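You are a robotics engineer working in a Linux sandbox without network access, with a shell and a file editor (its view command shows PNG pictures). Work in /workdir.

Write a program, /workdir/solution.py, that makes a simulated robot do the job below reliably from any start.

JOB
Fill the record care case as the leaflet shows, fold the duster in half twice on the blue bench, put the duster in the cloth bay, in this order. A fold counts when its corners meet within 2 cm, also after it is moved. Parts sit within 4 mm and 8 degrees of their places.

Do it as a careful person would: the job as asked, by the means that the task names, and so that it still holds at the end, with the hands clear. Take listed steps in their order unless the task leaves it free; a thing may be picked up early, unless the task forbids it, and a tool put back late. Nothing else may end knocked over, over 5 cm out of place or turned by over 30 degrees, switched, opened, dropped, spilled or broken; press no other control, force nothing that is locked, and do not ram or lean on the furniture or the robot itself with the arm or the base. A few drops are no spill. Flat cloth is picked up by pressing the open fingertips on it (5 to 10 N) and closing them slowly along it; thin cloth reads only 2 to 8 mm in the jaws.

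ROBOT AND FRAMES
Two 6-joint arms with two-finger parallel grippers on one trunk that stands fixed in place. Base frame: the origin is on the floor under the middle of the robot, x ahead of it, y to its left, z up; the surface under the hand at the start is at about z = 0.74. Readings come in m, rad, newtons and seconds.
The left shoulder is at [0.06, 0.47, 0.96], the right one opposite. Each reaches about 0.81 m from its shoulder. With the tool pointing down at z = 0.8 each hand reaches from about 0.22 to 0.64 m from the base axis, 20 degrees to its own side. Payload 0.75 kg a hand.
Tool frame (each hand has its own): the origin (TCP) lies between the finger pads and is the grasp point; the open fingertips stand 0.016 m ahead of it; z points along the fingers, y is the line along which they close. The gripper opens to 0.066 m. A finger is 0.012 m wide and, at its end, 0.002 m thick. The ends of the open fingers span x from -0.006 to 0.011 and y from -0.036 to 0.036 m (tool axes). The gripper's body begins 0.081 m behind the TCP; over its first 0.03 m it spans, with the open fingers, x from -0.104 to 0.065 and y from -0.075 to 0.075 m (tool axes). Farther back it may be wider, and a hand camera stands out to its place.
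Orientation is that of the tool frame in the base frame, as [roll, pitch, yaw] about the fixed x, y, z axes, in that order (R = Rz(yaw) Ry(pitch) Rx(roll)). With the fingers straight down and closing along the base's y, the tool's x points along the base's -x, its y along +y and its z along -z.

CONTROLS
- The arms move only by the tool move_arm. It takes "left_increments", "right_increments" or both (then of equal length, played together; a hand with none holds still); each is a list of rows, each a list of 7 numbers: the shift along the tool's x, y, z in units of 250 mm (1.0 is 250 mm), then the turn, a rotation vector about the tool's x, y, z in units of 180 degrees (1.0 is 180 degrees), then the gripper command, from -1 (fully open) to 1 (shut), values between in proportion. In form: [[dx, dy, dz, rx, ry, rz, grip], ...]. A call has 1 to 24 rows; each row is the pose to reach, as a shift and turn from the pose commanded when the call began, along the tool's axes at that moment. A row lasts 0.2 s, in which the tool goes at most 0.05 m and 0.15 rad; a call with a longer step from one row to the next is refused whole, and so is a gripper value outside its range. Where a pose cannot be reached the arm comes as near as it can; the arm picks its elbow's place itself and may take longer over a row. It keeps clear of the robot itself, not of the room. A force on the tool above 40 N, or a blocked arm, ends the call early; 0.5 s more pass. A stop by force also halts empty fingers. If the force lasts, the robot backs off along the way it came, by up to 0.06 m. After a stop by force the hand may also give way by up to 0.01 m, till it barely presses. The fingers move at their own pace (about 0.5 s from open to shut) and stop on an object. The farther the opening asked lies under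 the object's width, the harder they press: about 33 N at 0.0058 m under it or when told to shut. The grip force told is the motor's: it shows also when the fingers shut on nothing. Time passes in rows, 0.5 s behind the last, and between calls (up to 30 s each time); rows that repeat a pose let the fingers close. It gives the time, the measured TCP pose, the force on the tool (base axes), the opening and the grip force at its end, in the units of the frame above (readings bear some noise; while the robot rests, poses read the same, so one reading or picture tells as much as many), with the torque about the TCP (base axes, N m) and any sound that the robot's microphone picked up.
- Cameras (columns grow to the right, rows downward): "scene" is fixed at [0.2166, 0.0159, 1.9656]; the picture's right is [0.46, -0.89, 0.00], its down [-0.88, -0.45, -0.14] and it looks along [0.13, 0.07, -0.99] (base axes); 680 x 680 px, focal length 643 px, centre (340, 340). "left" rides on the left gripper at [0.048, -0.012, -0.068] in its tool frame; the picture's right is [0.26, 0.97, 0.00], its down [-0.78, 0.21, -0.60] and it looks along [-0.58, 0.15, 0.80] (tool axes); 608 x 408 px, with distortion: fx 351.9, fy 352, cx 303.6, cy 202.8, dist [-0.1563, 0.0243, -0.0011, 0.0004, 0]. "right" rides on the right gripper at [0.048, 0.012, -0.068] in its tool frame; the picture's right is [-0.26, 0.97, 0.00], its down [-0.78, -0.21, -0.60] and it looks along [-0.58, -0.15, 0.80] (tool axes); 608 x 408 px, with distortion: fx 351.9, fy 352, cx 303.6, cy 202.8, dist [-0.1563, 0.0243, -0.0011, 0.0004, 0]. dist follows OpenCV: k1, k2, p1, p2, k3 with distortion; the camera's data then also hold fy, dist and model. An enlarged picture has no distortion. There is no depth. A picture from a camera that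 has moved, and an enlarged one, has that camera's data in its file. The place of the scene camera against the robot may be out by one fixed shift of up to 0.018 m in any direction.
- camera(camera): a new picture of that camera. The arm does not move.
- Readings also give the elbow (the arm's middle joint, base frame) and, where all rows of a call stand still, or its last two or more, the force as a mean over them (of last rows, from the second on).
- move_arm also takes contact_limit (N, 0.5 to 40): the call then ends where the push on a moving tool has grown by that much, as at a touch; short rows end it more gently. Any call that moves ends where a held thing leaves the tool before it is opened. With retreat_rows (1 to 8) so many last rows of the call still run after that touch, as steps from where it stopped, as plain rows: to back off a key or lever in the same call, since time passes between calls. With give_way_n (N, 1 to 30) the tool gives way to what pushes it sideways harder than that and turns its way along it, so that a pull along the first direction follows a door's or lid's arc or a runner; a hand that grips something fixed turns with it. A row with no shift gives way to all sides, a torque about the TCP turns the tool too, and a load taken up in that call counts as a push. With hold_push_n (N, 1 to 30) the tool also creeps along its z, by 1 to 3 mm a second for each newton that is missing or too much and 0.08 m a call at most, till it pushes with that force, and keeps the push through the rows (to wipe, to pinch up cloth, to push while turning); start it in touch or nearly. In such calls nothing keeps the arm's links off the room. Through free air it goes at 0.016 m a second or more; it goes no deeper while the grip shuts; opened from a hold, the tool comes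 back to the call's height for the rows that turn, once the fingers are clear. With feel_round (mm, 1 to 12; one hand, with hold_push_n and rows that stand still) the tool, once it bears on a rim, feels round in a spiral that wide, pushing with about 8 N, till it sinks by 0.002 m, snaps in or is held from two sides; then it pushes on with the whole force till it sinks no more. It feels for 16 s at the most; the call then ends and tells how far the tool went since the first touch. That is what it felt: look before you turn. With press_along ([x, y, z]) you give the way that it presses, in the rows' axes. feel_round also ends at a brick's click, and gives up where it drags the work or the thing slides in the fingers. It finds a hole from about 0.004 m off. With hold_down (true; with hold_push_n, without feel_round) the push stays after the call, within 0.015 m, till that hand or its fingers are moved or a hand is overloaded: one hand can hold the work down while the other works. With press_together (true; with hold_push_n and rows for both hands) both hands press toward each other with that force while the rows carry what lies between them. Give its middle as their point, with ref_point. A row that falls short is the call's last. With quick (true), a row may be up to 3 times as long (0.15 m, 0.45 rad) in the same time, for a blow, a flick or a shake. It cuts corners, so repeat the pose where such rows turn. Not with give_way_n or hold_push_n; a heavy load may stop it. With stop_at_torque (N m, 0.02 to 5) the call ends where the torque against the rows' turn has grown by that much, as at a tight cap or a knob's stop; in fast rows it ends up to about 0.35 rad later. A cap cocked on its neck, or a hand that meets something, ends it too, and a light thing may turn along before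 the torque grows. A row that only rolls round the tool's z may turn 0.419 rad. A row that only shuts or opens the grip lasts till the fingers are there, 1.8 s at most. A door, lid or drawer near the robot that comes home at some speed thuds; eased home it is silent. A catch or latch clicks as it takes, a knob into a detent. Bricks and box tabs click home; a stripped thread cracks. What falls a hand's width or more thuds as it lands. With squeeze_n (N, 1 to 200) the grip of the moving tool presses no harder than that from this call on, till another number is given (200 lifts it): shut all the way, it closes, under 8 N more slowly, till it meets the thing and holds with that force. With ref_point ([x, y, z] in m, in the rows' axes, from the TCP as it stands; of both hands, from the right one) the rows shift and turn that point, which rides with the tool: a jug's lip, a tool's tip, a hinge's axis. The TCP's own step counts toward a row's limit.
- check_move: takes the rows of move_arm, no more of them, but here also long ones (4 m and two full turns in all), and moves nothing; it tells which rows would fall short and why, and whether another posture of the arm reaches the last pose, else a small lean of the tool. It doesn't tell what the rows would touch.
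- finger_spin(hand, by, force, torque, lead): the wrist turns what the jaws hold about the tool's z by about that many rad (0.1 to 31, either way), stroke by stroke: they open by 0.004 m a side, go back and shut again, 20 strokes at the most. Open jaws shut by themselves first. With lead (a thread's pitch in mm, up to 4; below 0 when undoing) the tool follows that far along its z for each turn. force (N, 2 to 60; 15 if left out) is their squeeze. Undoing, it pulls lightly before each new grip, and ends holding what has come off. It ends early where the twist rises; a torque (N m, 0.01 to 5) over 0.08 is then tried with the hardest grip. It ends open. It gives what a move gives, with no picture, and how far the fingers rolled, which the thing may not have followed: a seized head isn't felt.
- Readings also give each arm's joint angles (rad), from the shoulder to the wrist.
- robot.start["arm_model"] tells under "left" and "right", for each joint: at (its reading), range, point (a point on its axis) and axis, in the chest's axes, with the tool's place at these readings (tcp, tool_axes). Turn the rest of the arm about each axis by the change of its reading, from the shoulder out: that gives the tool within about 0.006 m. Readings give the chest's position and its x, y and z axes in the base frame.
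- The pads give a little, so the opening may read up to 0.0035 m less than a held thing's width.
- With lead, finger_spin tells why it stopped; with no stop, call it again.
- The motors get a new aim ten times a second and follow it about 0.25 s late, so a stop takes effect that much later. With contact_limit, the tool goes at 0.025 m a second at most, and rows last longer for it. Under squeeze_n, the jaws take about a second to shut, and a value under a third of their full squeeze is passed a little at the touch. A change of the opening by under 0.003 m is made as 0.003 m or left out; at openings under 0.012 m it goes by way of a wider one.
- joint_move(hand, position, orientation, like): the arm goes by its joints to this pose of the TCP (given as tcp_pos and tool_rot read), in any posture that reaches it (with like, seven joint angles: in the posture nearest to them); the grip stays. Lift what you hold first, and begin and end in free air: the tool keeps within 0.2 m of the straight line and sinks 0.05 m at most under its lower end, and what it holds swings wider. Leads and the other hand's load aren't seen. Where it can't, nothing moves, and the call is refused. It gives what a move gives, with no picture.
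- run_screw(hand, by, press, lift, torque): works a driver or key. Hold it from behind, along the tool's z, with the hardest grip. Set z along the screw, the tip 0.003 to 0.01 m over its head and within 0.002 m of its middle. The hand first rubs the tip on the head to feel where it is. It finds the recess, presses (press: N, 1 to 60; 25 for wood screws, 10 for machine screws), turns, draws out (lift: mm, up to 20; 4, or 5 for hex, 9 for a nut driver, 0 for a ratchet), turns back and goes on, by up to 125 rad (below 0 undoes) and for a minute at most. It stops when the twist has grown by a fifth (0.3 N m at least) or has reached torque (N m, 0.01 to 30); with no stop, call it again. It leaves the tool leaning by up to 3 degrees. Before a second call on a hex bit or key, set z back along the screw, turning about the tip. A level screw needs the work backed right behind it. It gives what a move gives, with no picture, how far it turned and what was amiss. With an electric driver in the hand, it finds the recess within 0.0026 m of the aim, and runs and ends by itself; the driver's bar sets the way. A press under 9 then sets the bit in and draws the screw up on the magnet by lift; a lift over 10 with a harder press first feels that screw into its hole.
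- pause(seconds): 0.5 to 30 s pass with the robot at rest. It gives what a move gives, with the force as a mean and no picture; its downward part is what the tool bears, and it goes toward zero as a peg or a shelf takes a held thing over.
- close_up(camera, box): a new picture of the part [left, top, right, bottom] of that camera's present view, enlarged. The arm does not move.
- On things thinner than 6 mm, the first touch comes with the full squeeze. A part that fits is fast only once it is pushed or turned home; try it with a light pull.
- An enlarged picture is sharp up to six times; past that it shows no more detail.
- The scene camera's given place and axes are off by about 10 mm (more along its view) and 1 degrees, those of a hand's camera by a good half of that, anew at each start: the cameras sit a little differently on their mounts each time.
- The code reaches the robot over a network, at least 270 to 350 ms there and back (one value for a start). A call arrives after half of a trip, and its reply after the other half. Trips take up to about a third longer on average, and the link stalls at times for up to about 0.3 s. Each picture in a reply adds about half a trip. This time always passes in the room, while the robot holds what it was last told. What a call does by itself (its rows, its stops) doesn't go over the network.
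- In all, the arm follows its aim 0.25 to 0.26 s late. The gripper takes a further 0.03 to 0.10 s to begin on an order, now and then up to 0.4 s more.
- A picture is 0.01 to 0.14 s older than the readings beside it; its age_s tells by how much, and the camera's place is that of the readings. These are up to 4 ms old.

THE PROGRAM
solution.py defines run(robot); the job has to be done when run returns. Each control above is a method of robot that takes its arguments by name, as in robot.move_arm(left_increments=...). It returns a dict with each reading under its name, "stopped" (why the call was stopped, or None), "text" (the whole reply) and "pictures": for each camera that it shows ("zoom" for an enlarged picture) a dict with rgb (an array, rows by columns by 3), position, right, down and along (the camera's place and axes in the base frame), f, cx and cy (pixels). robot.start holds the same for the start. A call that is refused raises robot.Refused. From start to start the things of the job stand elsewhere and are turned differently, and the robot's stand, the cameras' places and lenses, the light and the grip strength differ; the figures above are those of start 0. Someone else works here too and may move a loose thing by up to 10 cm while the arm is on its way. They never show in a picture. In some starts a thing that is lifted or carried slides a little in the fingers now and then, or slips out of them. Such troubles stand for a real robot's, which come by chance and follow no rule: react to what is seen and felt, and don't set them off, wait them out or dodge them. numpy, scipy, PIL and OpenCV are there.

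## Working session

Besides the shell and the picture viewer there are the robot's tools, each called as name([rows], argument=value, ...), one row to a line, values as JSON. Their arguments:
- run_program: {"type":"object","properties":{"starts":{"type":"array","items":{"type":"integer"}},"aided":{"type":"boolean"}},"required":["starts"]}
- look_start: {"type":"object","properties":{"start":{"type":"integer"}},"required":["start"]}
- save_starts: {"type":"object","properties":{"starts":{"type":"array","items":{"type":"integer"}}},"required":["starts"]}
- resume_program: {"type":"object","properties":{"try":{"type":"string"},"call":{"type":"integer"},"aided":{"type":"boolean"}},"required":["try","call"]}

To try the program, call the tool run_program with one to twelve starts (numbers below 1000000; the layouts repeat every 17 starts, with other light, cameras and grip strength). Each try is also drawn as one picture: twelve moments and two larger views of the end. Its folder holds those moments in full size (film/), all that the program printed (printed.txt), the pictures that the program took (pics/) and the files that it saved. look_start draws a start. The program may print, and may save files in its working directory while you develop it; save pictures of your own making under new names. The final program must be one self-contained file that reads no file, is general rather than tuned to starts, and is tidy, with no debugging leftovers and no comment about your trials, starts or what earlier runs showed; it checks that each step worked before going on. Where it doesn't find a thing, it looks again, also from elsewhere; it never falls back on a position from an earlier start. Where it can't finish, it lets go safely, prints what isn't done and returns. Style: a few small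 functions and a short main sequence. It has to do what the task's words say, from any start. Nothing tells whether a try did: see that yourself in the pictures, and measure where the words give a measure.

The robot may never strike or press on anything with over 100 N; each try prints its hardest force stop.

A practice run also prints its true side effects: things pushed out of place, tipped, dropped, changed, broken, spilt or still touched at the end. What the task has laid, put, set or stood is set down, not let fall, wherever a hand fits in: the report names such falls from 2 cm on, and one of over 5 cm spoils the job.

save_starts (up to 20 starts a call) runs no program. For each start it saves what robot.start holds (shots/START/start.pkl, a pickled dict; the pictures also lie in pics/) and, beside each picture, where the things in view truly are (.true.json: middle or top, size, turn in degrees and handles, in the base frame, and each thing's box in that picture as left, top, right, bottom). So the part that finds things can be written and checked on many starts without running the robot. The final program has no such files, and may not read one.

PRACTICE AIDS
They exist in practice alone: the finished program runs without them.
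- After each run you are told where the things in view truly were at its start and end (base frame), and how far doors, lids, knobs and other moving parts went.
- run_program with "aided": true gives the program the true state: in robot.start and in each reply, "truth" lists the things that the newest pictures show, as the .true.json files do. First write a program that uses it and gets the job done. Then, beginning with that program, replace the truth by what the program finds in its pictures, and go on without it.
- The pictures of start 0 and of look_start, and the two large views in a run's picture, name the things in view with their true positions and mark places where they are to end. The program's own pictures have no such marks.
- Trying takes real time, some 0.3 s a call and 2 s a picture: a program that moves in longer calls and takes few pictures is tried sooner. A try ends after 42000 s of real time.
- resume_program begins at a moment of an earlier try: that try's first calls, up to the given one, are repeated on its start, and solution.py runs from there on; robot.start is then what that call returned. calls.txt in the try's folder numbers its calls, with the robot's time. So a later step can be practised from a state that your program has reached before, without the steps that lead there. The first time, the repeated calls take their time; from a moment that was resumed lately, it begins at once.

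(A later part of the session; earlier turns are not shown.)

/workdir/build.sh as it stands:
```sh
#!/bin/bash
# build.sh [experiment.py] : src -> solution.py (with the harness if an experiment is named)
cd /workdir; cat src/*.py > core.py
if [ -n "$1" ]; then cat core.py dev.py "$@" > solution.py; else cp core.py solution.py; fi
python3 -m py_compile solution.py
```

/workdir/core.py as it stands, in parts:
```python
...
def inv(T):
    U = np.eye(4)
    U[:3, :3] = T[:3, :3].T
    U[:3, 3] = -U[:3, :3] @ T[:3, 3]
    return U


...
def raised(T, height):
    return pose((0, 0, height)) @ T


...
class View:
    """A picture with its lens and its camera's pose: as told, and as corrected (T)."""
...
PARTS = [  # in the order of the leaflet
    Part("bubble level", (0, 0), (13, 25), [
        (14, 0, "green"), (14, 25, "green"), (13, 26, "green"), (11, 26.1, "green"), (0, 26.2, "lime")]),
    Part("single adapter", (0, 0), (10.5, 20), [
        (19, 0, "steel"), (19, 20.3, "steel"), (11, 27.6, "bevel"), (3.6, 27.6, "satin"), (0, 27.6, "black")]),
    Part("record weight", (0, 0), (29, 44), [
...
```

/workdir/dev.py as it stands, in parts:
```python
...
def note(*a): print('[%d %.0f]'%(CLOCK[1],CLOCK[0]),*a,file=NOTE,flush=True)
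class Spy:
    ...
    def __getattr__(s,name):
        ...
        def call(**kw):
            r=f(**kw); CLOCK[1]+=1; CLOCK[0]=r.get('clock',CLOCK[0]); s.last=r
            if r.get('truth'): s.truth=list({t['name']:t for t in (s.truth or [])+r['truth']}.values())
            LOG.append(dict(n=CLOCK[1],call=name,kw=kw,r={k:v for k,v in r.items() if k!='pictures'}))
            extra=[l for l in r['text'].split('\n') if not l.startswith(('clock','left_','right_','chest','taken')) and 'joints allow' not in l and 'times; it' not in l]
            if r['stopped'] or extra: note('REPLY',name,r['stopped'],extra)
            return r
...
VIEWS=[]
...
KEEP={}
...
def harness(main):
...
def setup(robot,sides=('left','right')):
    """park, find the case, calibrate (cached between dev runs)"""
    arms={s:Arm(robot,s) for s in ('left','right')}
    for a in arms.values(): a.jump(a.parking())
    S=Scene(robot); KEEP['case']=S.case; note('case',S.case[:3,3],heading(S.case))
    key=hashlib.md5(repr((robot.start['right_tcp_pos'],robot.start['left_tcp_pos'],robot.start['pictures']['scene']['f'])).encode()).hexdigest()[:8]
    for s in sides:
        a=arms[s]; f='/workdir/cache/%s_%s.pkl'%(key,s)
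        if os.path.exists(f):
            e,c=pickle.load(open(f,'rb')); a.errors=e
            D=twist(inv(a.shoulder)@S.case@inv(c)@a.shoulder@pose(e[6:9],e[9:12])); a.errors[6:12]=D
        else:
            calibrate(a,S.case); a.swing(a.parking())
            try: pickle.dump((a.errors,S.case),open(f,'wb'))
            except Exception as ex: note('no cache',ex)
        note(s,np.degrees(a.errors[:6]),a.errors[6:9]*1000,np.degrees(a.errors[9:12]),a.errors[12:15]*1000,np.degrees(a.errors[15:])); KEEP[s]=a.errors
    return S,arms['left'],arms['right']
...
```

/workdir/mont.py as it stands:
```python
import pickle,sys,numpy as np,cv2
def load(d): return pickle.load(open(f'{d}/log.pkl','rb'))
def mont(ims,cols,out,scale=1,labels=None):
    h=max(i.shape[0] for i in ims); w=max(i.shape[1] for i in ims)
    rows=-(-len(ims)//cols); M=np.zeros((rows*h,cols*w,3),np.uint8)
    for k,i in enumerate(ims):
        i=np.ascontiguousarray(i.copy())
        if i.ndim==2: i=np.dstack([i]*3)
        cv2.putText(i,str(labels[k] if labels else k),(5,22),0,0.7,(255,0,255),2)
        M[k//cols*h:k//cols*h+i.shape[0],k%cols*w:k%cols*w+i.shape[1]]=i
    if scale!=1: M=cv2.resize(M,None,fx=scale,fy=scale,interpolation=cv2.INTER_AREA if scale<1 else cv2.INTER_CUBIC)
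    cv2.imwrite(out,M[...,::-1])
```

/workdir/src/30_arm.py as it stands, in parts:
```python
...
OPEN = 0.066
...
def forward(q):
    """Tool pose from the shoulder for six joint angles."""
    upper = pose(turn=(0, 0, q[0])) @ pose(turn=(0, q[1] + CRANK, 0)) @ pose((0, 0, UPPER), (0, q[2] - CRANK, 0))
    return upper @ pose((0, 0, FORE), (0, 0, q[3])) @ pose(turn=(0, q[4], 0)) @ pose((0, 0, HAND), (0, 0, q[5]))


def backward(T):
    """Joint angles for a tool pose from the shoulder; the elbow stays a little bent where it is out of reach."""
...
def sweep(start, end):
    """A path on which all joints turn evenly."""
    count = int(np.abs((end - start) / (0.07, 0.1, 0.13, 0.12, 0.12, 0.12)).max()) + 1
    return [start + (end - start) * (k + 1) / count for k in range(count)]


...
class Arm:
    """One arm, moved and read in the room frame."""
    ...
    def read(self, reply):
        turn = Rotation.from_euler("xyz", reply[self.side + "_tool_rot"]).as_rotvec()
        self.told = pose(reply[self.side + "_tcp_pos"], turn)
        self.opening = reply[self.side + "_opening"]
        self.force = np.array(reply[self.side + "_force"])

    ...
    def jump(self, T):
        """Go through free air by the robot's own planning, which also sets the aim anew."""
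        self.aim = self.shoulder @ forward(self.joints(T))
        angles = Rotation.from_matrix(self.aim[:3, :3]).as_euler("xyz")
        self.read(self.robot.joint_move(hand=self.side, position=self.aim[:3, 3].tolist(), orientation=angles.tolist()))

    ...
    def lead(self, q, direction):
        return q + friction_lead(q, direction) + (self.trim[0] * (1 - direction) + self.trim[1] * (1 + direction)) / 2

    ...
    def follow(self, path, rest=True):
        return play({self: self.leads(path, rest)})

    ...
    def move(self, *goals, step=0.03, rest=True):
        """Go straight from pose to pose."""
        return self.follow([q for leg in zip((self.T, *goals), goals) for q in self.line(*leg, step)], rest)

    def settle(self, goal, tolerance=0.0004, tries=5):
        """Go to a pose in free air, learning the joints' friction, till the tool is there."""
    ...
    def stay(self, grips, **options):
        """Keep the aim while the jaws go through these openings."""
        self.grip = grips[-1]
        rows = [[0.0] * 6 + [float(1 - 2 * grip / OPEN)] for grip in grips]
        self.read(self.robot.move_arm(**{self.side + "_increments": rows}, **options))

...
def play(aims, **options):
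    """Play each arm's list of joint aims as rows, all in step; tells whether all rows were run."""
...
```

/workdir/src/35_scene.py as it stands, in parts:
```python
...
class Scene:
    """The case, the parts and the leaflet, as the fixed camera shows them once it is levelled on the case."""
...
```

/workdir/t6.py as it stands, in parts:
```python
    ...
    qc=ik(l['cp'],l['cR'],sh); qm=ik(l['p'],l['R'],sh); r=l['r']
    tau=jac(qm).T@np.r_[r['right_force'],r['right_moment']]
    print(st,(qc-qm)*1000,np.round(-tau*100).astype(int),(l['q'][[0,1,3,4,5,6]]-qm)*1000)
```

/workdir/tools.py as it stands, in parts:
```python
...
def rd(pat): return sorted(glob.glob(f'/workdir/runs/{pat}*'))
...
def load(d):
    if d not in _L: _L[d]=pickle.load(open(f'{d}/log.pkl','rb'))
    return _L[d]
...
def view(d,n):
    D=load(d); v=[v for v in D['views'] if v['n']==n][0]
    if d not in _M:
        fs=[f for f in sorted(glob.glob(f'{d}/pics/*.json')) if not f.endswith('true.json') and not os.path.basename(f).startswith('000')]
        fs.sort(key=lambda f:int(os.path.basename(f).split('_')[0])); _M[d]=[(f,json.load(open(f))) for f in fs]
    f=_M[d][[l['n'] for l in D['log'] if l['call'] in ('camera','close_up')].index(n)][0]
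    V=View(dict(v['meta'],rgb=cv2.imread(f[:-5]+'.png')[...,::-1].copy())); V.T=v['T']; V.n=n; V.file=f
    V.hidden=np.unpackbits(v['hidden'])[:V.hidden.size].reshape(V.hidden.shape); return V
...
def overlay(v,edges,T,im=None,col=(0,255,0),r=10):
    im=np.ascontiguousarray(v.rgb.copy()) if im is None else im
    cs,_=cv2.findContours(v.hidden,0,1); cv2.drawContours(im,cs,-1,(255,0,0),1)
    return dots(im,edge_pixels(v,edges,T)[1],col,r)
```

run_program(starts=[9])

```text
start 9: the program ran to its end; ended at 164 s after 73 calls; force stops 1, the hardest at 40 N; side effects: none; picture: runs/020_start9/film.png
truly, at the start (base frame, m): wash bottle middle [0.633, -0.164, 0.788], turned -69.0 degrees; stylus fluid bottle middle [0.695, -0.207, 0.771], turned -76.0 degrees; stylus brush middle [0.576, -0.209, 0.761], turned -60.0 degrees; record weight middle [0.642, -0.058, 0.762], turned -104.0 degrees; single adapter middle [0.543, -0.126, 0.754], turned -114.0 degrees; bubble level middle [0.549, -0.278, 0.753], turned -62.0 degrees; record brush middle [0.564, 0.064, 0.755], turned -78.0 degrees; spare stylus pod middle [0.644, -0.343, 0.756], turned -113.0 degrees; duster middle [0.47, 0.271, 0.742], its own corners [[0.301, 0.39, 0.741], [0.341, 0.115, 0.741], [0.637, 0.146, 0.741], [0.594, 0.438, 0.741]], 98% lying open; blue bench top [0.625, 0.1, 0.74], turned -90.0 degrees; cloth bay top [0.4, -0.071, 0.746], turned -90.0 degrees
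truly, at the end (base frame, m): wash bottle middle [0.647, -0.197, 0.788], turned -12.0 degrees; stylus fluid bottle middle [0.695, -0.207, 0.771], turned -76.0 degrees; stylus brush middle [0.56, -0.227, 0.761], turned -98.0 degrees; record weight middle [0.574, -0.297, 0.762], turned -4.0 degrees; single adapter middle [0.402, -0.264, 0.76], turned -37.0 degrees; bubble level middle [0.403, -0.313, 0.759], turned 29.0 degrees; record brush middle [0.564, 0.064, 0.755], turned -78.0 degrees; spare stylus pod middle [0.644, -0.343, 0.756], turned -113.0 degrees; duster middle [0.47, 0.271, 0.742], its own corners [[0.301, 0.39, 0.741], [0.341, 0.115, 0.741], [0.637, 0.146, 0.741], [0.594, 0.438, 0.741]], 98% lying open; blue bench top [0.625, 0.1, 0.74], turned -90.0 degrees; cloth bay top [0.401, -0.071, 0.746], turned -90.0 degrees
 is not None else [self.places.get(part)]
              ~~~~~~~~~~~^^^^^^^^^^^^^^^^^^^^^^^^^^^^^^^^^^^^^^
  File "solution.py", line 430, in search_part
    for stance in part.stances(upright):
                  ~~~~~~~~~~~~^^^^^^^^^
  File "solution.py", line 359, in stances
    tips = [(0, 0, 0)] if upright else [(np.pi / 2, 0, 0), (np.pi, 0, 0)] + [(0, np.pi / 2, 0)] * (self.core[0] > self.core[1])
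                                                                            ~~~~~~~~~~~~~~~~~~~~^~~~~~~~~~~~~~~~~~~~~~~~~~~~~~~
TypeError: can't multiply sequence by non-int of type 'numpy.bool'
```

```bash
cd /workdir && cat runs/019*/notes.txt | cut -c1-200 | head -120
```

```text
cat: 'runs/019*/notes.txt': No such file or directory
```

```bash
cd /workdir; ls runs | tail -3; cat runs/020*/notes.txt | cut -c1-220 | head -120
```

```text
018_start30
018_start33
020_start9
[4 4] case [ 0.3855 -0.1295  0.74  ] 0.008819762070493252
[4 4] left [ 0.4306 -0.1376 -0.0305 -1.8942  1.9778 -0.9321] [-14.1421  24.7254  -0.3497] [0.118  0.167  0.7743] [ 2.9818 -0.5708 -6.8156] [ 0.6204 -0.0226 -0.0181]
[4 4] right [ 0.2817  0.2229 -0.5139 -1.0969 -0.9684 -0.4394] [-17.4995  23.667    0.4909] [-0.1112 -0.0972  0.5034] [ 4.5819  1.9817 -5.9609] [-0.6226 -0.1172 -0.0088]
[5 4] SURVEY [] case [ 385.5 -129.5] 0.5
[5 4] PLAN bl right cost 0.18 tilt 0.0 at [ 536.3 -251.3] to [ 386.9 -287.5  746. ] q [ 24.  26. 114.   1.  41. -65.]
[7 16]  see_part [ 0.1 -0.   0.2] m 1.44
[8 18]   move [-0.8 -0.7 -1.2] z 53.0 F [ 2.7 -0.2 -2.3] 
[9 20]   move [0.3 0.2 3.2] z 57.4 F [-6.8 -2.9 -1.8] 
[10 22]   move [0.1 0.3 1.8] z 30.8 F [-11.2  -3.1  -1.1] 
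[11 24]   jaws 0 26.6
[13 29]  held [-0.3  0.4  0.8] tilt 0.4 m 1.58 open 0.0266
[13 29]  case [0.3 0.2 0.2] tilt 0.1 share 0.57
[14 31]   move [ 2.1  1.1 -1.2] z 53.0 F [ 2.   0.8 -1.2] 
[15 33]   move [-1.1 -0.4 -1.4] z 52.9 F [ 3.5  1.  -2.1] 
[16 35]   move [-0.1 -0.6 -0.3] z 53.9 F [ 0.2 -1.6 -2.9] 
[17 36]   move [-0.4  0.4 -0.1] z 54.2 F [ 3.4  1.8 -1.2] 
[18 38]   move [-0.2  0.4  0.1] z 54.3 F [ 3.9  1.6 -2.3] 
[19 38]  held [-0.1 -0.1  0.1] tilt 0.2 m 1.45 open 0.0266
[19 38]  case [-0.2  0.2  0.1] tilt 0.1 share 0.54
[20 40]   move [-1.  -0.7  0.2] z 51.4 F [ 0.1 -0.6  0.4] 
[21 42]   move [-0.6 -0.6 -0.7] z 50.6 F [-0.2  0.  -1.9] 
[22 44]   move [-0.2  0.3 -0.2] z 51.0 F [-0.3  0.2 -1.7] 
[23 46]   move [ 0.2  0.6 -0.6] z 42.7 F [ 0.7  0.4 -1.4] 
[24 48]   move [0.7 0.5 0.8] z 36.5 F [ 1.2 -0.5 -1.3] 
[25 50]   jaws 34.0 33.6
[26 53]   move [ 0.4  0.4 -0.1] z 71.5 F [ 2.6  0.7 -1.6] 
[28 58] SURVEY [('bl', [0.5, -0.7])] case [ 385.5 -129.4] 0.5
[28 58] PLAN sa right cost 0.20 tilt 3.4 at [528.4 -98.7] to [ 386.5 -238.4  746. ] q [ 29.  28. 110.   6.  41. -64.]
[31 67]  see_part [-0.2  0.3  1.3] m 1.57
[32 69]   move [-0.6 -0.3 -1.5] z 54.7 F [-12.1  -8.4  -1.8] 
[33 71]   move [-0.3 -0.1 -1.1] z 55.1 F [-9.2 -6.8 -1.4] 
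[34 73]   move [0.2 0.6 2.5] z 29.6 F [-10.9  -6.9  -0.5] 
[35 75]   move [ 1.2 -0.2  2.7] z 29.8 F [ 3.8  3.6 -1.3] 
[36 77]   jaws 0 36.7
[38 82]  held [0.6 0.1 1.5] tilt 0.6 m 1.02 open 0.0367
[38 82]  case [0.1 0.7 0.4] tilt 0.1 share 0.54
[39 85]   move [-1.6 -1.1 -3.2] z 49.4 F [-3.8 -1.2 -3.7] 
[40 87]   move [3.3 0.9 2.8] z 55.4 F [ 3.4  0.6 -1.6] 
[41 88]   move [-2.  -1.8 -1.7] z 50.9 F [-4.7 -3.2 -3.2] 
[42 90]   move [0.7 1.5 1.4] z 54.0 F [-3.  -0.5 -1.2] 
[43 92]   move [-0.7 -0.9 -0.1] z 52.5 F [-3.3 -2.  -2.3] 
[44 92]  held [-0.1 -0.1  0.1] tilt 0.5 m 1.18 open 0.0367
[44 92]  case [ 0.2 -0.3  0. ] tilt 0.1 share 0.51
[45 95]   move [-0.   0.4 -0.2] z 49.3 F [ 0.4  0.6 -2.2] 
[46 96]   move [0.9 0.7 0.5] z 50.0 F [ 3.2  1.5 -1.4] 
[47 98]   move [0.7 0.6 0.5] z 50.0 F [ 3.3  2.1 -1.6] 
[48 100]   move [-0.1 -0.3  0.3] z 49.8 F [-3.9 -2.9 -1.3] 
[49 102]   move [-0.9 -0.3 -1.2] z 40.3 F [-2.5 -1.2 -2.1] 
[50 104]   move [-0.7 -0.6  0.3] z 35.9 F [-6.7 -3.9 -1.7] 
[51 107]   jaws 44.0 43.7
[52 109]   move [1.4 0.6 0.1] z 71.2 F [ 5.7  2.6 -2.1] 
[55 116] SURVEY [('bl', [0.5, -0.1]), ('sa', [-0.3, 0.7])] case [ 387.4 -129.7] 1.0
[55 116] PLAN rw right cost 1.32 tilt 44.7 at [627.9 -30.1] to [ 560.  -269.7  740. ] q [   4.   65.   45.   42.   91. -118.]
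[58 127]  see_part [ 0.4 -0.   0.5] m 1.26
[59 129]   move [ 0.1 -0.7 -0.5] z 74.6 F [-1.1 -0.8 -0.3] 
[60 131]   move [-0.  -1.2  0. ] z 48.1 F [-3.6 -2.9 -1.4] 
[61 133]   move [0.3 0.  2. ] z 50.1 F [ 0.2  0.3 -1.2] 
[62 135]   jaws 0 26.2
[63 137] REPLY move_arm stopped in row 5 (right hand): the force on the tool passed its limit at 40 N (the readings are from after the stop); the commanded pose is now the measured one ['stops so far: 1, the hardest at 4
[64 137]  held [3.3 0.9 1.3] tilt 0.7 m 1.14 open 0.0262
[65 144] REPLY move_arm None ['stops so far: 1, the hardest at 40 N']
[66 146] REPLY move_arm None ['stops so far: 1, the hardest at 40 N']
[66 146]   move [4.5 2.1 2.1] z 56.2 F [13.1  1.6 -7.3] 
[67 148] REPLY move_arm None ['stops so far: 1, the hardest at 40 N']
[67 148]   move [1.  0.8 3.6] z 57.6 F [-10.5  -0.6  -5.1] 
[68 150] REPLY move_arm None ['stops so far: 1, the hardest at 40 N']
[68 150]   move [0.3 0.9 1.5] z 50.0 F [-3.6 -0.7 -3.8] 
[69 152] REPLY move_arm None ['stops so far: 1, the hardest at 40 N']
[69 152]   jaws 34.0 34.3
[70 155] REPLY move_arm None ['stops so far: 1, the hardest at 40 N']
[70 155]   move [ 4.8  1.1 11.1] z 96.6 F [12.9  2.   0. ] 
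[71 160] REPLY move_arm None ['stops so far: 1, the hardest at 40 N']
[72 163] REPLY move_arm None ['stops so far: 1, the hardest at 40 N']
[73 163] Traceback (most recent call last):
  File "solution.py", line 1121, in run
    try: main(spy)
         ~~~~^^^^^
  File "solution.py", line 1177, in main
    S,L,R=setup(robot); pack(S,[L,R])
                        ~~~~^^^^^^^^^
  File "solution.py", line 1080, in pack
    survey(scene, arms)
    ~~~~~~^^^^^^^^^^^^^
  File "solution.py", line 1156, in g
    r=f(*a,**k)
  File "solution.py", line 985, in survey
    missing = scene.find_parts(view, PARTS)
  File "solution.py", line 812, in find_parts
    T = self.find_part(view, part)
  File "solution.py", line 802, in find_part
    guesses = search_part(view, part, self.case, free, upright) if upright is not None else [self.places.get(part)]
              ~~~~~~~~~~~^^^^^^^^^^^^^^^^^^^^^^^^^^^^^^^^^^^^^^
  File "solution.py", line 430, in search_part
    for stance in part.stances(upright):
                  ~~~~~~~~~~~~^^^^^^^^^
  File "solution.py", line 359, in stances
    tips = [(0, 0, 0)] if upright else [(np.pi / 2, 0, 0), (np.pi, 0, 0)] + [(0, np.pi / 2, 0)] * (self.core[0] > self.core[1])
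                                                                            ~~~~~~~~~~~~~~~~~~~~^~~~~~~~~~~~~~~~~~~~~~~~~~~~~~~
TypeError: can't multiply sequence by non-int of type 'numpy.bool'

[73 163] cpu 10.21126817
```

View /workdir/runs/020_start9/film.png

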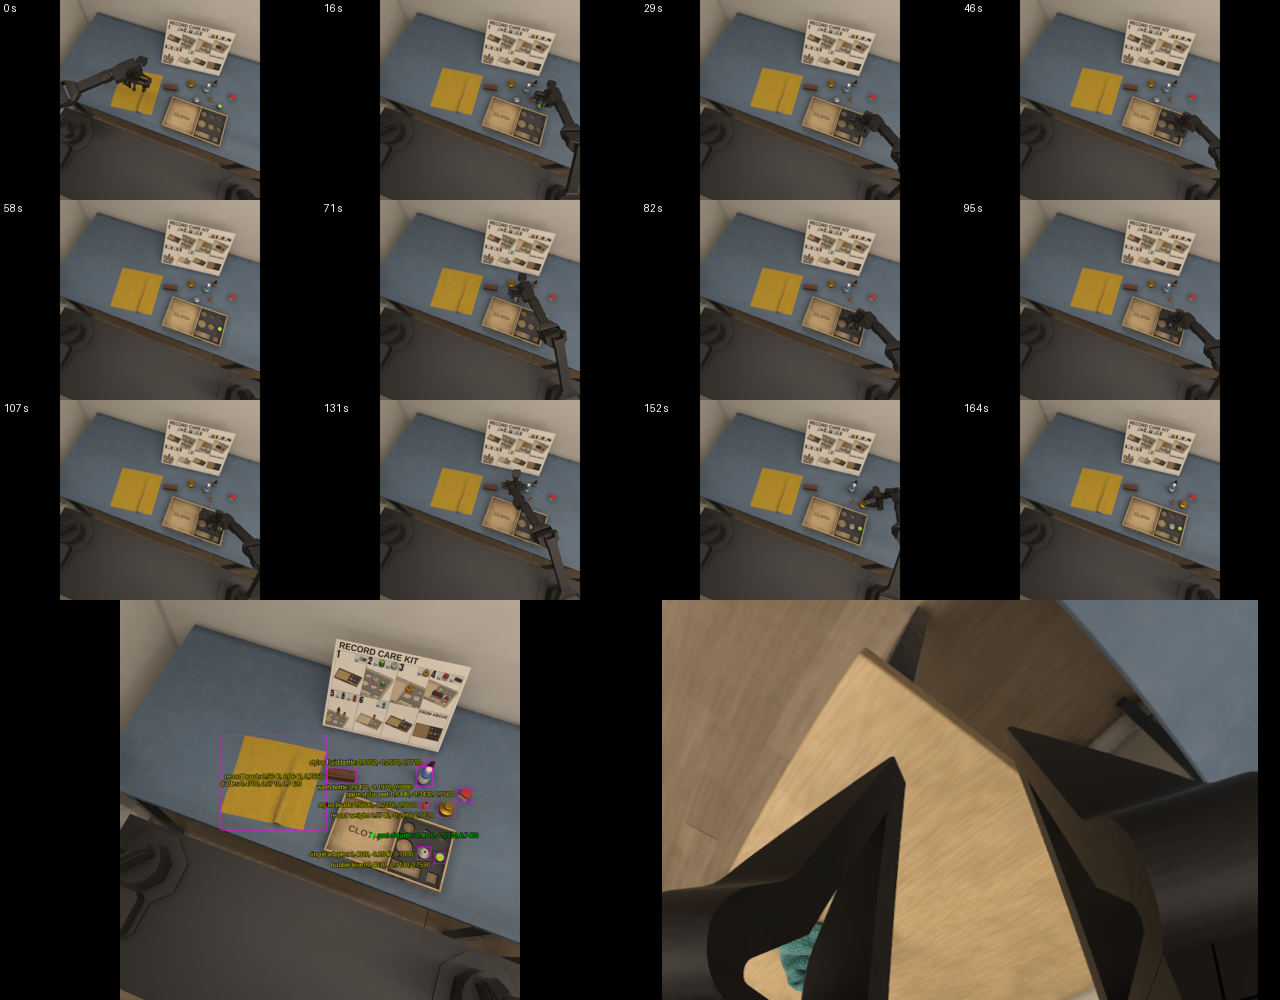

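```bash
cd /workdir && cat > t12.py <<'E'
from tools import *
import sys
d=rd('020')[0]; D=load(d)
for l in D['log']:
    if l['n'] in (61,62,63):
        r=l['r']; print(l['n'],r['right_tcp_pos'],r['right_force'],r['right_joint angles'],r['stopped'])
        if l['n']==63: print(np.array(l['kw']['right_increments'])[:8,:6]*np.repeat([250,180],3)); print(r['text'][:900])
P={p.name:p for p in PARTS}; ims={}
for n,name,T in D['keep']['fits']:
    V=view(d,n); ims[n]=overlay(V,case_edges if name=='case' else P[name].edges,T,ims.get(n),(0,255,0) if name!='case' else (255,0,255),r=14)
mont([i[::-1,::-1] for i in ims.values()],3,'v/a.png',labels=list(ims))
E
python3 t12.py
```

```text
61 [0.6438, -0.065, 0.7858] [0.2, 0.3, -1.2] [0.691, 1.166, 0.0, 0.716, -0.534, 0.627, 0.81] None
62 [0.644, -0.0653, 0.7858] [2.2, 0.9, 0.2] [0.691, 1.166, 0.0, 0.716, -0.536, 0.627, 0.81] None
63 [0.6378, -0.07, 0.7861] [-11.1, -8.7, 0.1] [0.689, 1.157, 0.0, 0.709, -0.483, 0.691, 0.756] stopped in row 5 (right hand): the force on the tool passed its limit at 40 N (the readings are from after the stop); the commanded pose is now the measured one
[[-24.0875   0.9875 -21.3771  -0.2187  -1.1176   0.7388]
 [-33.6367   1.1416 -31.8819  -0.2472  -1.1038   0.7275]
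 [-48.9203   2.6436 -44.8012  -0.5401  -1.785    0.9468]
 [-58.4251   2.7702 -55.3823  -0.5725  -1.7712   0.932 ]
 [-67.9295   2.9025 -65.9648  -0.6068  -1.7577   0.9156]
 [-77.434    3.0401 -76.5485  -0.6427  -1.7444   0.8971]
 [-86.9387   3.183  -87.1336  -0.6804  -1.7317   0.8765]
 [-96.4438   3.3315 -97.7203  -0.7199  -1.7195   0.8532]]
clock: 137.3
left_tcp_pos: [0.2595, 0.7091, 0.9948]
left_tool_rot: [-3.138, -0.019, -2.539]
left_force: [-0.7, -0.1, -0.2]
left_moment: [-0.04, 0.0, 0.03]
left_opening: 0.0661
left_gripper_force: 0.0
left_joint angles: [-0.874, -0.119, 0.0, 1.927, -0.002, 1.354, -0.272]
left_elbow: [0.0747, 0.4881, 1.2649]
right_tcp_pos: [0.6378, -0.07, 0.7861]
right_tool_rot: [-3.138, 0.702, -2.923]
right_force: [-11.1, -8.7, 0.1]
right_moment: [-0.02, 0.0, 0.0]
right_opening: 0.0262
right_gripper_force: 32.0
right_joint angles: [0.689, 1.157, 0.0, 0.709, -0.483, 0.691, 0.756]
right_elbow: [0.29, -0.28, 1.0258]
right joints allow a turn about the tool's z of: [2.269, -3.84]
chest position: [0.0001, -0.0001, 0.96]
chest axes: [[1.0, 0.0, -0.0001], [0.0, 1.0, 0.0], [0.0001, 0.0, 1.0]]
stops so far: 1, the hardest at 40 N
stopped in row 5 (right hand): the force on the tool passed its limit at 40 N (the re
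```

View /workdir/v/a.png

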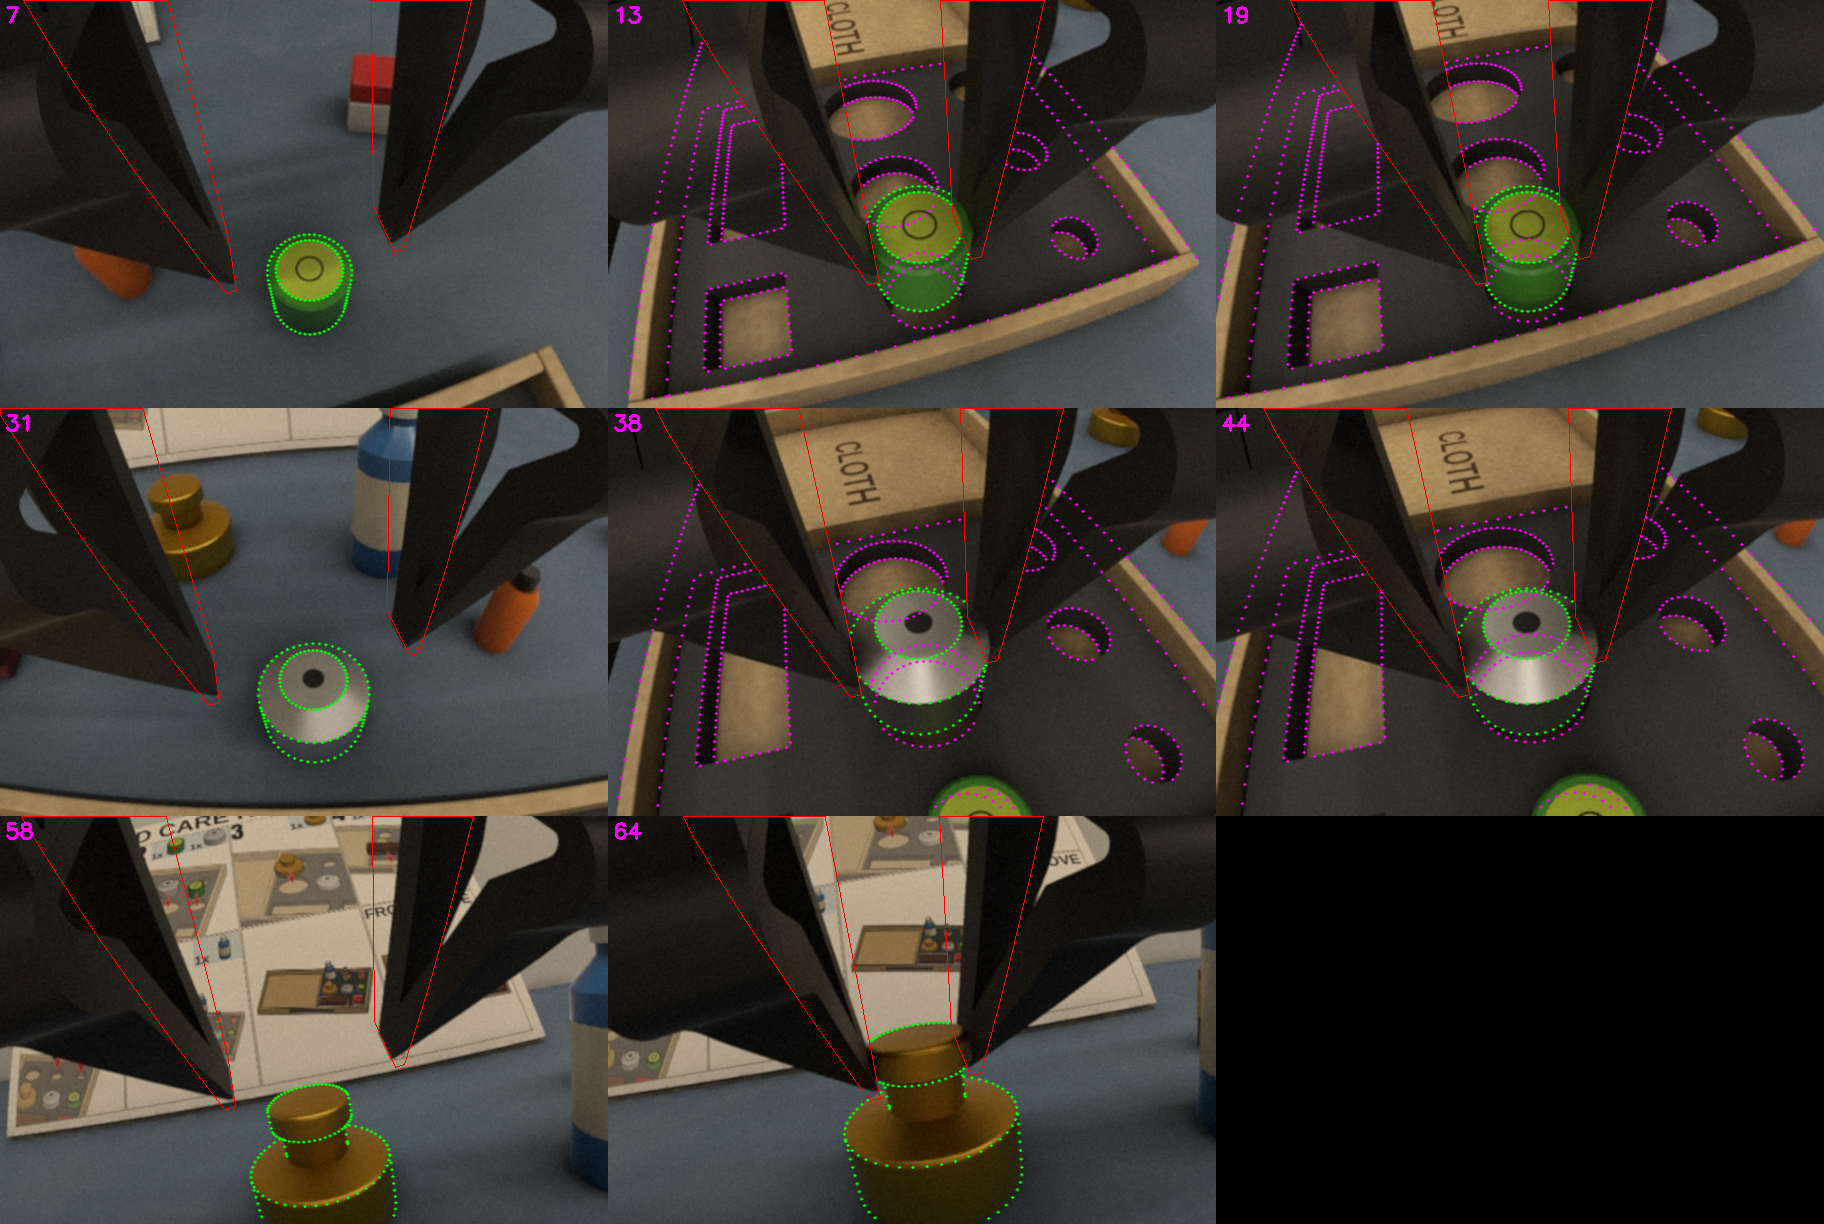

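```bash
cd /workdir && cat > e14.py <<'E'
def main(robot):
    S,L,R=setup(robot,())
    for q2 in (0.6,0.72,0.85):
        for d1,d2 in ((-1,1),(-1,0),(-1,-1),(0,1),(1,-1),(1,1)):
            out=[]
            for speed in (0.004,0.02):
                q=np.array([0,1.0,q2,0,0.8,0.]); d=np.array([0,d1,d2,0,0,0])*speed
                R.follow(sweep(R.q,q-5*d))
                ok=R.follow([q+k*d for k in range(-4,2)],rest=False); out.append((ok,R.force))
            note(q2,d1,d2,out)
run=harness(main)
E
sed -i "s/and 'times; it' not in l\]/and 'times; it' not in l and 'stops so far' not in l]/" dev.py; ./build.sh e14.py
```

```text
(no output)
```

run_program(starts=[9])

```text
start 9: the program ran to its end; ended at 159 s after 77 calls; force stops 0; side effects: none; picture: runs/021_start9/film.png
truly, at the start (base frame, m): wash bottle middle [0.633, -0.164, 0.788], turned -69.0 degrees; stylus fluid bottle middle [0.695, -0.207, 0.771], turned -76.0 degrees; stylus brush middle [0.576, -0.209, 0.761], turned -60.0 degrees; record weight middle [0.642, -0.058, 0.762], turned -104.0 degrees; single adapter middle [0.543, -0.126, 0.754], turned -114.0 degrees; bubble level middle [0.549, -0.278, 0.753], turned -62.0 degrees; record brush middle [0.564, 0.064, 0.755], turned -78.0 degrees; spare stylus pod middle [0.644, -0.343, 0.756], turned -113.0 degrees; duster middle [0.47, 0.271, 0.742], its own corners [[0.301, 0.39, 0.741], [0.341, 0.115, 0.741], [0.637, 0.146, 0.741], [0.594, 0.438, 0.741]], 98% lying open; blue bench top [0.625, 0.1, 0.74], turned -90.0 degrees; cloth bay top [0.4, -0.071, 0.746], turned -90.0 degrees
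truly, at the end (base frame, m): wash bottle middle [0.633, -0.164, 0.788], turned -69.0 degrees; stylus fluid bottle middle [0.695, -0.207, 0.771], turned -76.0 degrees; stylus brush middle [0.576, -0.209, 0.761], turned -60.0 degrees; record weight middle [0.642, -0.058, 0.762], turned -104.0 degrees; single adapter middle [0.543, -0.126, 0.754], turned -114.0 degrees; bubble level middle [0.549, -0.278, 0.753], turned -62.0 degrees; record brush middle [0.564, 0.064, 0.755], turned -78.0 degrees; spare stylus pod middle [0.644, -0.343, 0.756], turned -113.0 degrees; duster middle [0.47, 0.271, 0.742], its own corners [[0.301, 0.39, 0.741], [0.341, 0.115, 0.741], [0.637, 0.146, 0.741], [0.594, 0.438, 0.741]], 98% lying open; blue bench top [0.625, 0.1, 0.74], turned -90.0 degrees; cloth bay top [0.4, -0.071, 0.746], turned -90.0 degrees; record care case middle [0.4, -0.155, 0.755], turned -90.0 degrees
```

```bash
cd /workdir && cat $(ls -d runs/* | tail -1)/notes.txt | cut -c1-160
```

```text
[4 4] case [ 0.3855 -0.1295  0.74  ] 0.008815562183028215
[9 20] 0.6 -1 1 [(True, array([26.6, -0.3, -1.4])), (True, array([25. , -0.5, -1.6]))]
[13 28] 0.6 -1 0 [(True, array([21.3,  0.3, -0.9])), (True, array([19.1, -0.6, -1.2]))]
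[17 37] 0.6 -1 -1 [(True, array([ 7.5, -0.3, -3.1])), (True, array([ 1.1,  1.2, -4.9]))]
[21 45] 0.6 0 1 [(True, array([ 9.2, -0.2,  3.2])), (True, array([15.9,  0. , -0.8]))]
[25 53] 0.6 1 -1 [(True, array([-24.1,  -0.3,  -1.3])), (True, array([-21.7,   1.1,  -0.6]))]
[29 61] 0.6 1 1 [(True, array([-11.3,  -0.6,   0.5])), (True, array([ 3.1, -1. ,  3.2]))]
[33 69] 0.72 -1 1 [(True, array([21.7, -0.4, -3.2])), (True, array([25.6, -0.2, -2.3]))]
[37 77] 0.72 -1 0 [(True, array([-1.5,  0.4, -6.7])), (True, array([20.9, -0.8, -2.1]))]
[41 86] 0.72 -1 -1 [(True, array([-2. , -1.2, -5.7])), (True, array([ 0.7, -1.3, -4.4]))]
[45 94] 0.72 0 1 [(True, array([ 6.7,  0. , -1.9])), (True, array([21.4,  1. , -0.3]))]
[49 102] 0.72 1 -1 [(True, array([-21.6,   1.3,   0.4])), (True, array([-21.2,  -0.6,   2. ]))]
[53 110] 0.72 1 1 [(True, array([-8.3, -0.1,  0.5])), (True, array([-0.7, -0.4,  1.9]))]
[57 118] 0.85 -1 1 [(True, array([21.7, -0.9, -3.7])), (True, array([23.8,  0. , -3.6]))]
[61 126] 0.85 -1 0 [(True, array([13.9,  0.2, -3.7])), (True, array([20.4,  0. , -2.9]))]
[65 135] 0.85 -1 -1 [(True, array([ 1.3,  0.3, -4.5])), (True, array([-0.5, -0.5, -4.6]))]
[69 143] 0.85 0 1 [(True, array([21.7,  0.5, -4.1])), (True, array([16.6, -0.1, -1.6]))]
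[73 151] 0.85 1 -1 [(True, array([-19.6,   0.3,   2.6])), (True, array([-20.5,   0.7,   1.8]))]
[77 159] 0.85 1 1 [(True, array([1.9, 0.7, 3.8])), (True, array([ 5.2, -0.5,  3.5]))]
[77 159] cpu 1.7480569590000001
```

```bash
cd /workdir && cat >> dev.py <<'E'
def resumed(robot,pat):
    """arms and scene of an earlier try"""
    import glob
    D=pickle.load(open(sorted(glob.glob('/workdir/runs/%s*'%pat))[0]+'/log.pkl','rb')); now=robot.start
    robot.start={**D['start'],**now}; arms=[Arm(robot,s) for s in ('left','right')]
    for a in arms: a.errors=KEEP[a.side]=D['keep'][a.side]; a.grip=0 if now[a.side+'_gripper_force']>5 else min(a.opening,OPEN)
    S=Scene.__new__(Scene); S.robot=robot; S.places={}; S.case=KEEP['case']=D['keep']['case']; v=D['views'][0]
    S.whole=View(dict(v['meta'],rgb=np.zeros((680,680,3),np.uint8))); VIEWS.pop(); S.whole.T=v['T']; KEEP['resumed']=pat
    for a in arms:
        last=[l for l in D['log'] if l['r'].get('clock')==now['clock']]
        a.aim=a.shoulder@forward(a.lead(a.q,0))
    return S,*arms
E
cat > e14.py <<'E'
def main(robot):
    S,L,R=resumed(robot,'020'); T=R.T; note(R.force,R.grip)
    for k in range(1,12):
        ok=R.move(raised(T,0.012*k),step=0.015,rest=False); note(ok,((R.T-T)[:3,3]*1000).round(1),R.force,R.q)
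run=harness(main)
E
./build.sh e14.py
```

```text
(no output)
```

resume_program(try="runs/020_start9", call=62)

```text
start 9: the program ran to its end; ended at 154 s after 11 calls; force stops 8, the hardest at 40 N; side effects: rk weight is still touched; picture: runs/022_start9/film.png
truly, at the start (base frame, m): wash bottle middle [0.633, -0.164, 0.788], turned -69.0 degrees; stylus fluid bottle middle [0.695, -0.207, 0.771], turned -76.0 degrees; stylus brush middle [0.576, -0.209, 0.761], turned -60.0 degrees; record weight middle [0.642, -0.058, 0.762], turned -104.0 degrees; single adapter middle [0.543, -0.126, 0.754], turned -114.0 degrees; bubble level middle [0.549, -0.278, 0.753], turned -62.0 degrees; record brush middle [0.564, 0.064, 0.755], turned -78.0 degrees; spare stylus pod middle [0.644, -0.343, 0.756], turned -113.0 degrees; duster middle [0.47, 0.271, 0.742], its own corners [[0.301, 0.39, 0.741], [0.341, 0.115, 0.741], [0.637, 0.146, 0.741], [0.594, 0.438, 0.741]], 98% lying open; blue bench top [0.625, 0.1, 0.74], turned -90.0 degrees; cloth bay top [0.4, -0.071, 0.746], turned -90.0 degrees
truly, at the end (base frame, m): wash bottle middle [0.633, -0.164, 0.788], turned -69.0 degrees; stylus fluid bottle middle [0.695, -0.207, 0.771], turned -76.0 degrees; stylus brush middle [0.576, -0.209, 0.761], turned -60.0 degrees; record weight middle [0.624, -0.074, 0.767], turned -104.0 degrees; single adapter middle [0.402, -0.264, 0.76], turned -37.0 degrees; record brush middle [0.564, 0.064, 0.755], turned -78.0 degrees; spare stylus pod middle [0.644, -0.343, 0.756], turned -113.0 degrees; duster middle [0.47, 0.271, 0.742], its own corners [[0.301, 0.39, 0.741], [0.341, 0.115, 0.741], [0.637, 0.146, 0.741], [0.594, 0.438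, 0.741]], 98% lying open; blue bench top [0.625, 0.1, 0.74], turned -90.0 degrees; cloth bay top [0.401, -0.071, 0.746], turned -90.0 degrees; leaflet middle [0.85, -0.003, 0.873], turned -84.0 degrees; record care case middle [0.402, -0.155, 0.755], turned -90.0 degrees
```

```bash
cd /workdir && ls runs | tail -1; cat $(ls -d runs/* | tail -1)/notes.txt | cut -c1-160
```

```text
022_start9
[0 0] [ 0.9  1.4 -0.1] 0
[1 136] True [-2.1 -0.3  0.2] [ 20.1  17.2 -10.9] [ 0.6908  1.1627  0.7164 -0.5151  0.6395  0.7869]
[2 138] True [-4.5 -3.2  0.2] [ 10.3   7.8 -10.3] [ 0.6909  1.1586  0.7137 -0.4984  0.6703  0.7697]
[3 139] REPLY move_arm stopped in row 3 (right hand): the force on the tool passed its limit at 40 N (the readings are from after the stop); the commanded pose 
[3 139] False [-6.2 -4.6  0.3] [ 6.2  4.4 -0.8] [ 0.691   1.1507  0.7259 -0.495   0.6741  0.7676]
[4 141] REPLY move_arm stopped in row 5 (right hand): the force on the tool passed its limit at 40 N (the readings are from after the stop); the commanded pose 
[4 141] False [-7.5 -5.5  2.9] [ 3.9  2.3 -2.2] [ 0.6917  1.1468  0.7188 -0.4819  0.6975  0.7486]
[5 143] REPLY move_arm stopped in row 5 (right hand): the force on the tool passed its limit at 40 N (the readings are from after the stop); the commanded pose 
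[5 143] False [-9.1 -6.6  1.3] [ 5.  4. -1.] [ 0.6913  1.1477  0.7165 -0.4694  0.7109  0.7405]
[6 145] REPLY move_arm stopped in row 5 (right hand): the force on the tool passed its limit at 40 N (the readings are from after the stop); the commanded pose 
[6 145] False [-10.8  -8.7   1.1] [ 5.1  4.7 -2.6] [ 0.6907  1.1442  0.7176 -0.4595  0.7279  0.7253]
[7 147] REPLY move_arm stopped in row 5 (right hand): the force on the tool passed its limit at 40 N (the readings are from after the stop); the commanded pose 
[7 147] False [-12.1  -9.5   1.2] [ 6.4  6.2 -0.9] [ 0.6904  1.1377  0.7282 -0.4561  0.7278  0.726 ]
[8 148] REPLY move_arm stopped in row 4 (right hand): the force on the tool passed its limit at 40 N (the readings are from after the stop); the commanded pose 
[8 148] False [-12.9 -10.5   1. ] [ 6.1  4.7 -0.6] [ 0.6901  1.1352  0.7315 -0.453   0.7331  0.7266]
[9 150] REPLY move_arm stopped in row 6 (right hand): the force on the tool passed its limit at 40 N (the readings are from after the stop); the commanded pose 
[9 150] False [-14.8 -11.3   1.1] [5.2 3.6 0. ] [ 0.6904  1.1314  0.734  -0.4427  0.7443  0.7114]
[10 152] REPLY move_arm stopped in row 7 (right hand): the arm was blocked; the commanded pose is now the measured one ['stopped in row 7 (right hand): the arm 
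[10 152] False [-15.1 -12.8   6.8] [ 5.8  5.  -0.4] [ 0.6901  1.1283  0.715  -0.4298  0.7806  0.6909]
[11 154] REPLY move_arm stopped in row 6 (right hand): the force on the tool passed its limit at 40 N (the readings are from after the stop); the commanded pose
[11 154] False [-16.7 -13.6   7. ] [ 4.7  4.2 -1.8] [ 0.6899  1.1287  0.7072 -0.4159  0.8003  0.6757]
[11 154] cpu 0.05429959200000001
```

```bash
cd /workdir && cat > e14.py <<'E'
def main(robot):
    S,L,R=resumed(robot,'020'); T=R.T
    D=pickle.load(open('/workdir/runs/020_start9/log.pkl','rb'))
    R.grip=0.05; R.stay([0.05]*3); R.move(raised(T,0.04),step=0.01); R.jump(raised(T,0.06)); R.move(raised(T,0.003),step=0.01); R.settle(T,0.001,2); R.trim*=0; R.stay([0.03,0,0,0]); q0=R.q; T=R.T
    def st(tag): note(tag,((R.T-T)[:3,3]*1000).round(1),'F',R.force,robot.last['right_moment'],'lag',((backward(inv(R.shoulder)@R.aim)-R.q)*1000).round(),'dq',((R.q-q0)*1000).round())
    st('rest')
    for k in range(1,16):
        q=R.lead(q0,np.array([0,-min(k/3,1),-min(k/3,1),0,0,0]))+k*np.array([0,-0.008,-0.004,0,-0.004,0])
        ok=play({R:[q,q]}); st((k,ok))
        if not ok: break
    for k in range(3): R.read(robot.pause(seconds=2)); st('pause')
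run=harness(main)
E
./build.sh e14.py
```

```text
(no output)
```

resume_program(try="runs/020_start9", call=62)

```text
start 9: the program ran to its end; ended at 164 s after 16 calls; force stops 1, the hardest at 40 N; side effects: rk weight is still touched; rk weight does not stay where it was left; picture: runs/023_start9/film.png
truly, at the start (base frame, m): wash bottle middle [0.633, -0.164, 0.788], turned -69.0 degrees; stylus fluid bottle middle [0.695, -0.207, 0.771], turned -76.0 degrees; stylus brush middle [0.576, -0.209, 0.761], turned -60.0 degrees; record weight middle [0.642, -0.058, 0.762], turned -104.0 degrees; single adapter middle [0.543, -0.126, 0.754], turned -114.0 degrees; bubble level middle [0.549, -0.278, 0.753], turned -62.0 degrees; record brush middle [0.564, 0.064, 0.755], turned -78.0 degrees; spare stylus pod middle [0.644, -0.343, 0.756], turned -113.0 degrees; duster middle [0.47, 0.271, 0.742], its own corners [[0.301, 0.39, 0.741], [0.341, 0.115, 0.741], [0.637, 0.146, 0.741], [0.594, 0.438, 0.741]], 98% lying open; blue bench top [0.625, 0.1, 0.74], turned -90.0 degrees; cloth bay top [0.4, -0.071, 0.746], turned -90.0 degrees
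truly, at the end (base frame, m): wash bottle middle [0.633, -0.164, 0.788], turned -69.0 degrees; stylus fluid bottle middle [0.695, -0.207, 0.771], turned -76.0 degrees; stylus brush middle [0.576, -0.209, 0.761], turned -60.0 degrees; record weight middle [0.649, -0.05, 0.777], turned -103.0 degrees; single adapter middle [0.402, -0.264, 0.76], turned -37.0 degrees; record brush middle [0.564, 0.064, 0.755], turned -78.0 degrees; spare stylus pod middle [0.644, -0.343, 0.756], turned -113.0 degrees; duster middle [0.47, 0.271, 0.742], its own corners [[0.301, 0.39, 0.741], [0.341, 0.115, 0.741], [0.637, 0.146, 0.741], [0.594, 0.438, 0.741]], 98% lying open; blue bench top [0.625, 0.1, 0.74], turned -90.0 degrees; cloth bay top [0.401, -0.071, 0.746], turned -90.0 degrees; leaflet middle [0.85, -0.003, 0.873], turned -84.0 degrees; record care case middle [0.402, -0.155, 0.755], turned -90.0 degrees
```

```bash
cd /workdir && cat $(ls -d runs/* | tail -1)/notes.txt | cut -c1-200
```

```text
[6 146] rest [0. 0. 0.] F [-6.  -5.6 -0.8] [0.16, -0.29, 0.19] lag [  0. -35.  -1.  -3.  -6.   5.] dq [0. 0. 0. 0. 0. 0.]
[7 148] (1, True) [-0.1 -0.3 -0. ] F [-4.5 -6.  -4.3] [0.18, -0.16, 0.17] lag [ -1. -53.  -8.   0. -10.  -1.] dq [ 1.  1. -4. -0.  6.  1.]
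[8 149] (2, True) [-0.4  0.7  0.5] F [ 2.1  1.5 -6.9] [-0.07, 0.06, -0.08] lag [ -0. -68. -17.  -7.  -9.   4.] dq [ 0. -1. -1.  7.  1. -4.]
[9 150] (3, True) [0.6 2.6 1.7] F [ 12.9  12.7 -13.4] [-0.05, -0.05, 0.0] lag [ -0. -85. -24.  -2.   1.  -5.] dq [  0.  -1.  -0.   2. -13.   5.]
[10 152] (4, True) [1.5 3.5 4.3] F [  5.9   4.2 -14.5] [0.19, -0.2, 0.18] lag [ -0. -93. -21.  -6.  -5.  -2.] dq [  0.  -1.  -8.   6. -11.   2.]
[11 153] (5, True) [ 4.3  6.7 11.4] F [  6.3   6.  -15.5] [0.19, -0.21, 0.16] lag [  -0. -103.   -2.  -14.  -12.   10.] dq [  0.   2. -31.  14.  -8. -10.]
[12 154] (6, True) [ 5.8  7.8 16.7] F [ 13.3  10.1 -15.9] [0.17, -0.14, 0.12] lag [  -0. -106.   -3.  -12.  -12.    6.] dq [  0.  -3. -33.  12. -12.  -6.]
[13 156] REPLY move_arm stopped in row 2 (right hand): the force on the tool passed its limit at 40 N (the readings are from after the stop); the commanded pose is now the measured one ['stopped in ro
[13 156] (7, False) [ 6.3  8.4 17.9] F [-0.5 -0.3 -1.9] [0.08, -0.11, 0.13] lag [0. 0. 0. 0. 0. 0.] dq [  0.  -5. -30.   4. -19.  -0.]
[14 158] pause [ 6.2  8.3 17. ] F [-1.2 -0.9 -2. ] [0.06, -0.12, 0.12] lag [-0. -3.  5. -2. -5.  2.] dq [  1.  -2. -35.   6. -14.  -2.]
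[15 161] pause [ 5.8  8.1 15.9] F [-2.8 -1.6 -1.4] [0.07, -0.13, 0.08] lag [-0. -3.  2. -3. -4.  2.] dq [  1.  -2. -33.   7. -14.  -2.]
[16 164] pause [ 5.4  7.9 14.8] F [-2.5 -2.8 -2.2] [0.05, -0.13, 0.09] lag [-0. -2. -3.  0. -0. -3.] dq [  1.  -3. -27.   4. -18.   2.]
[16 164] cpu 0.04598382699999998
```

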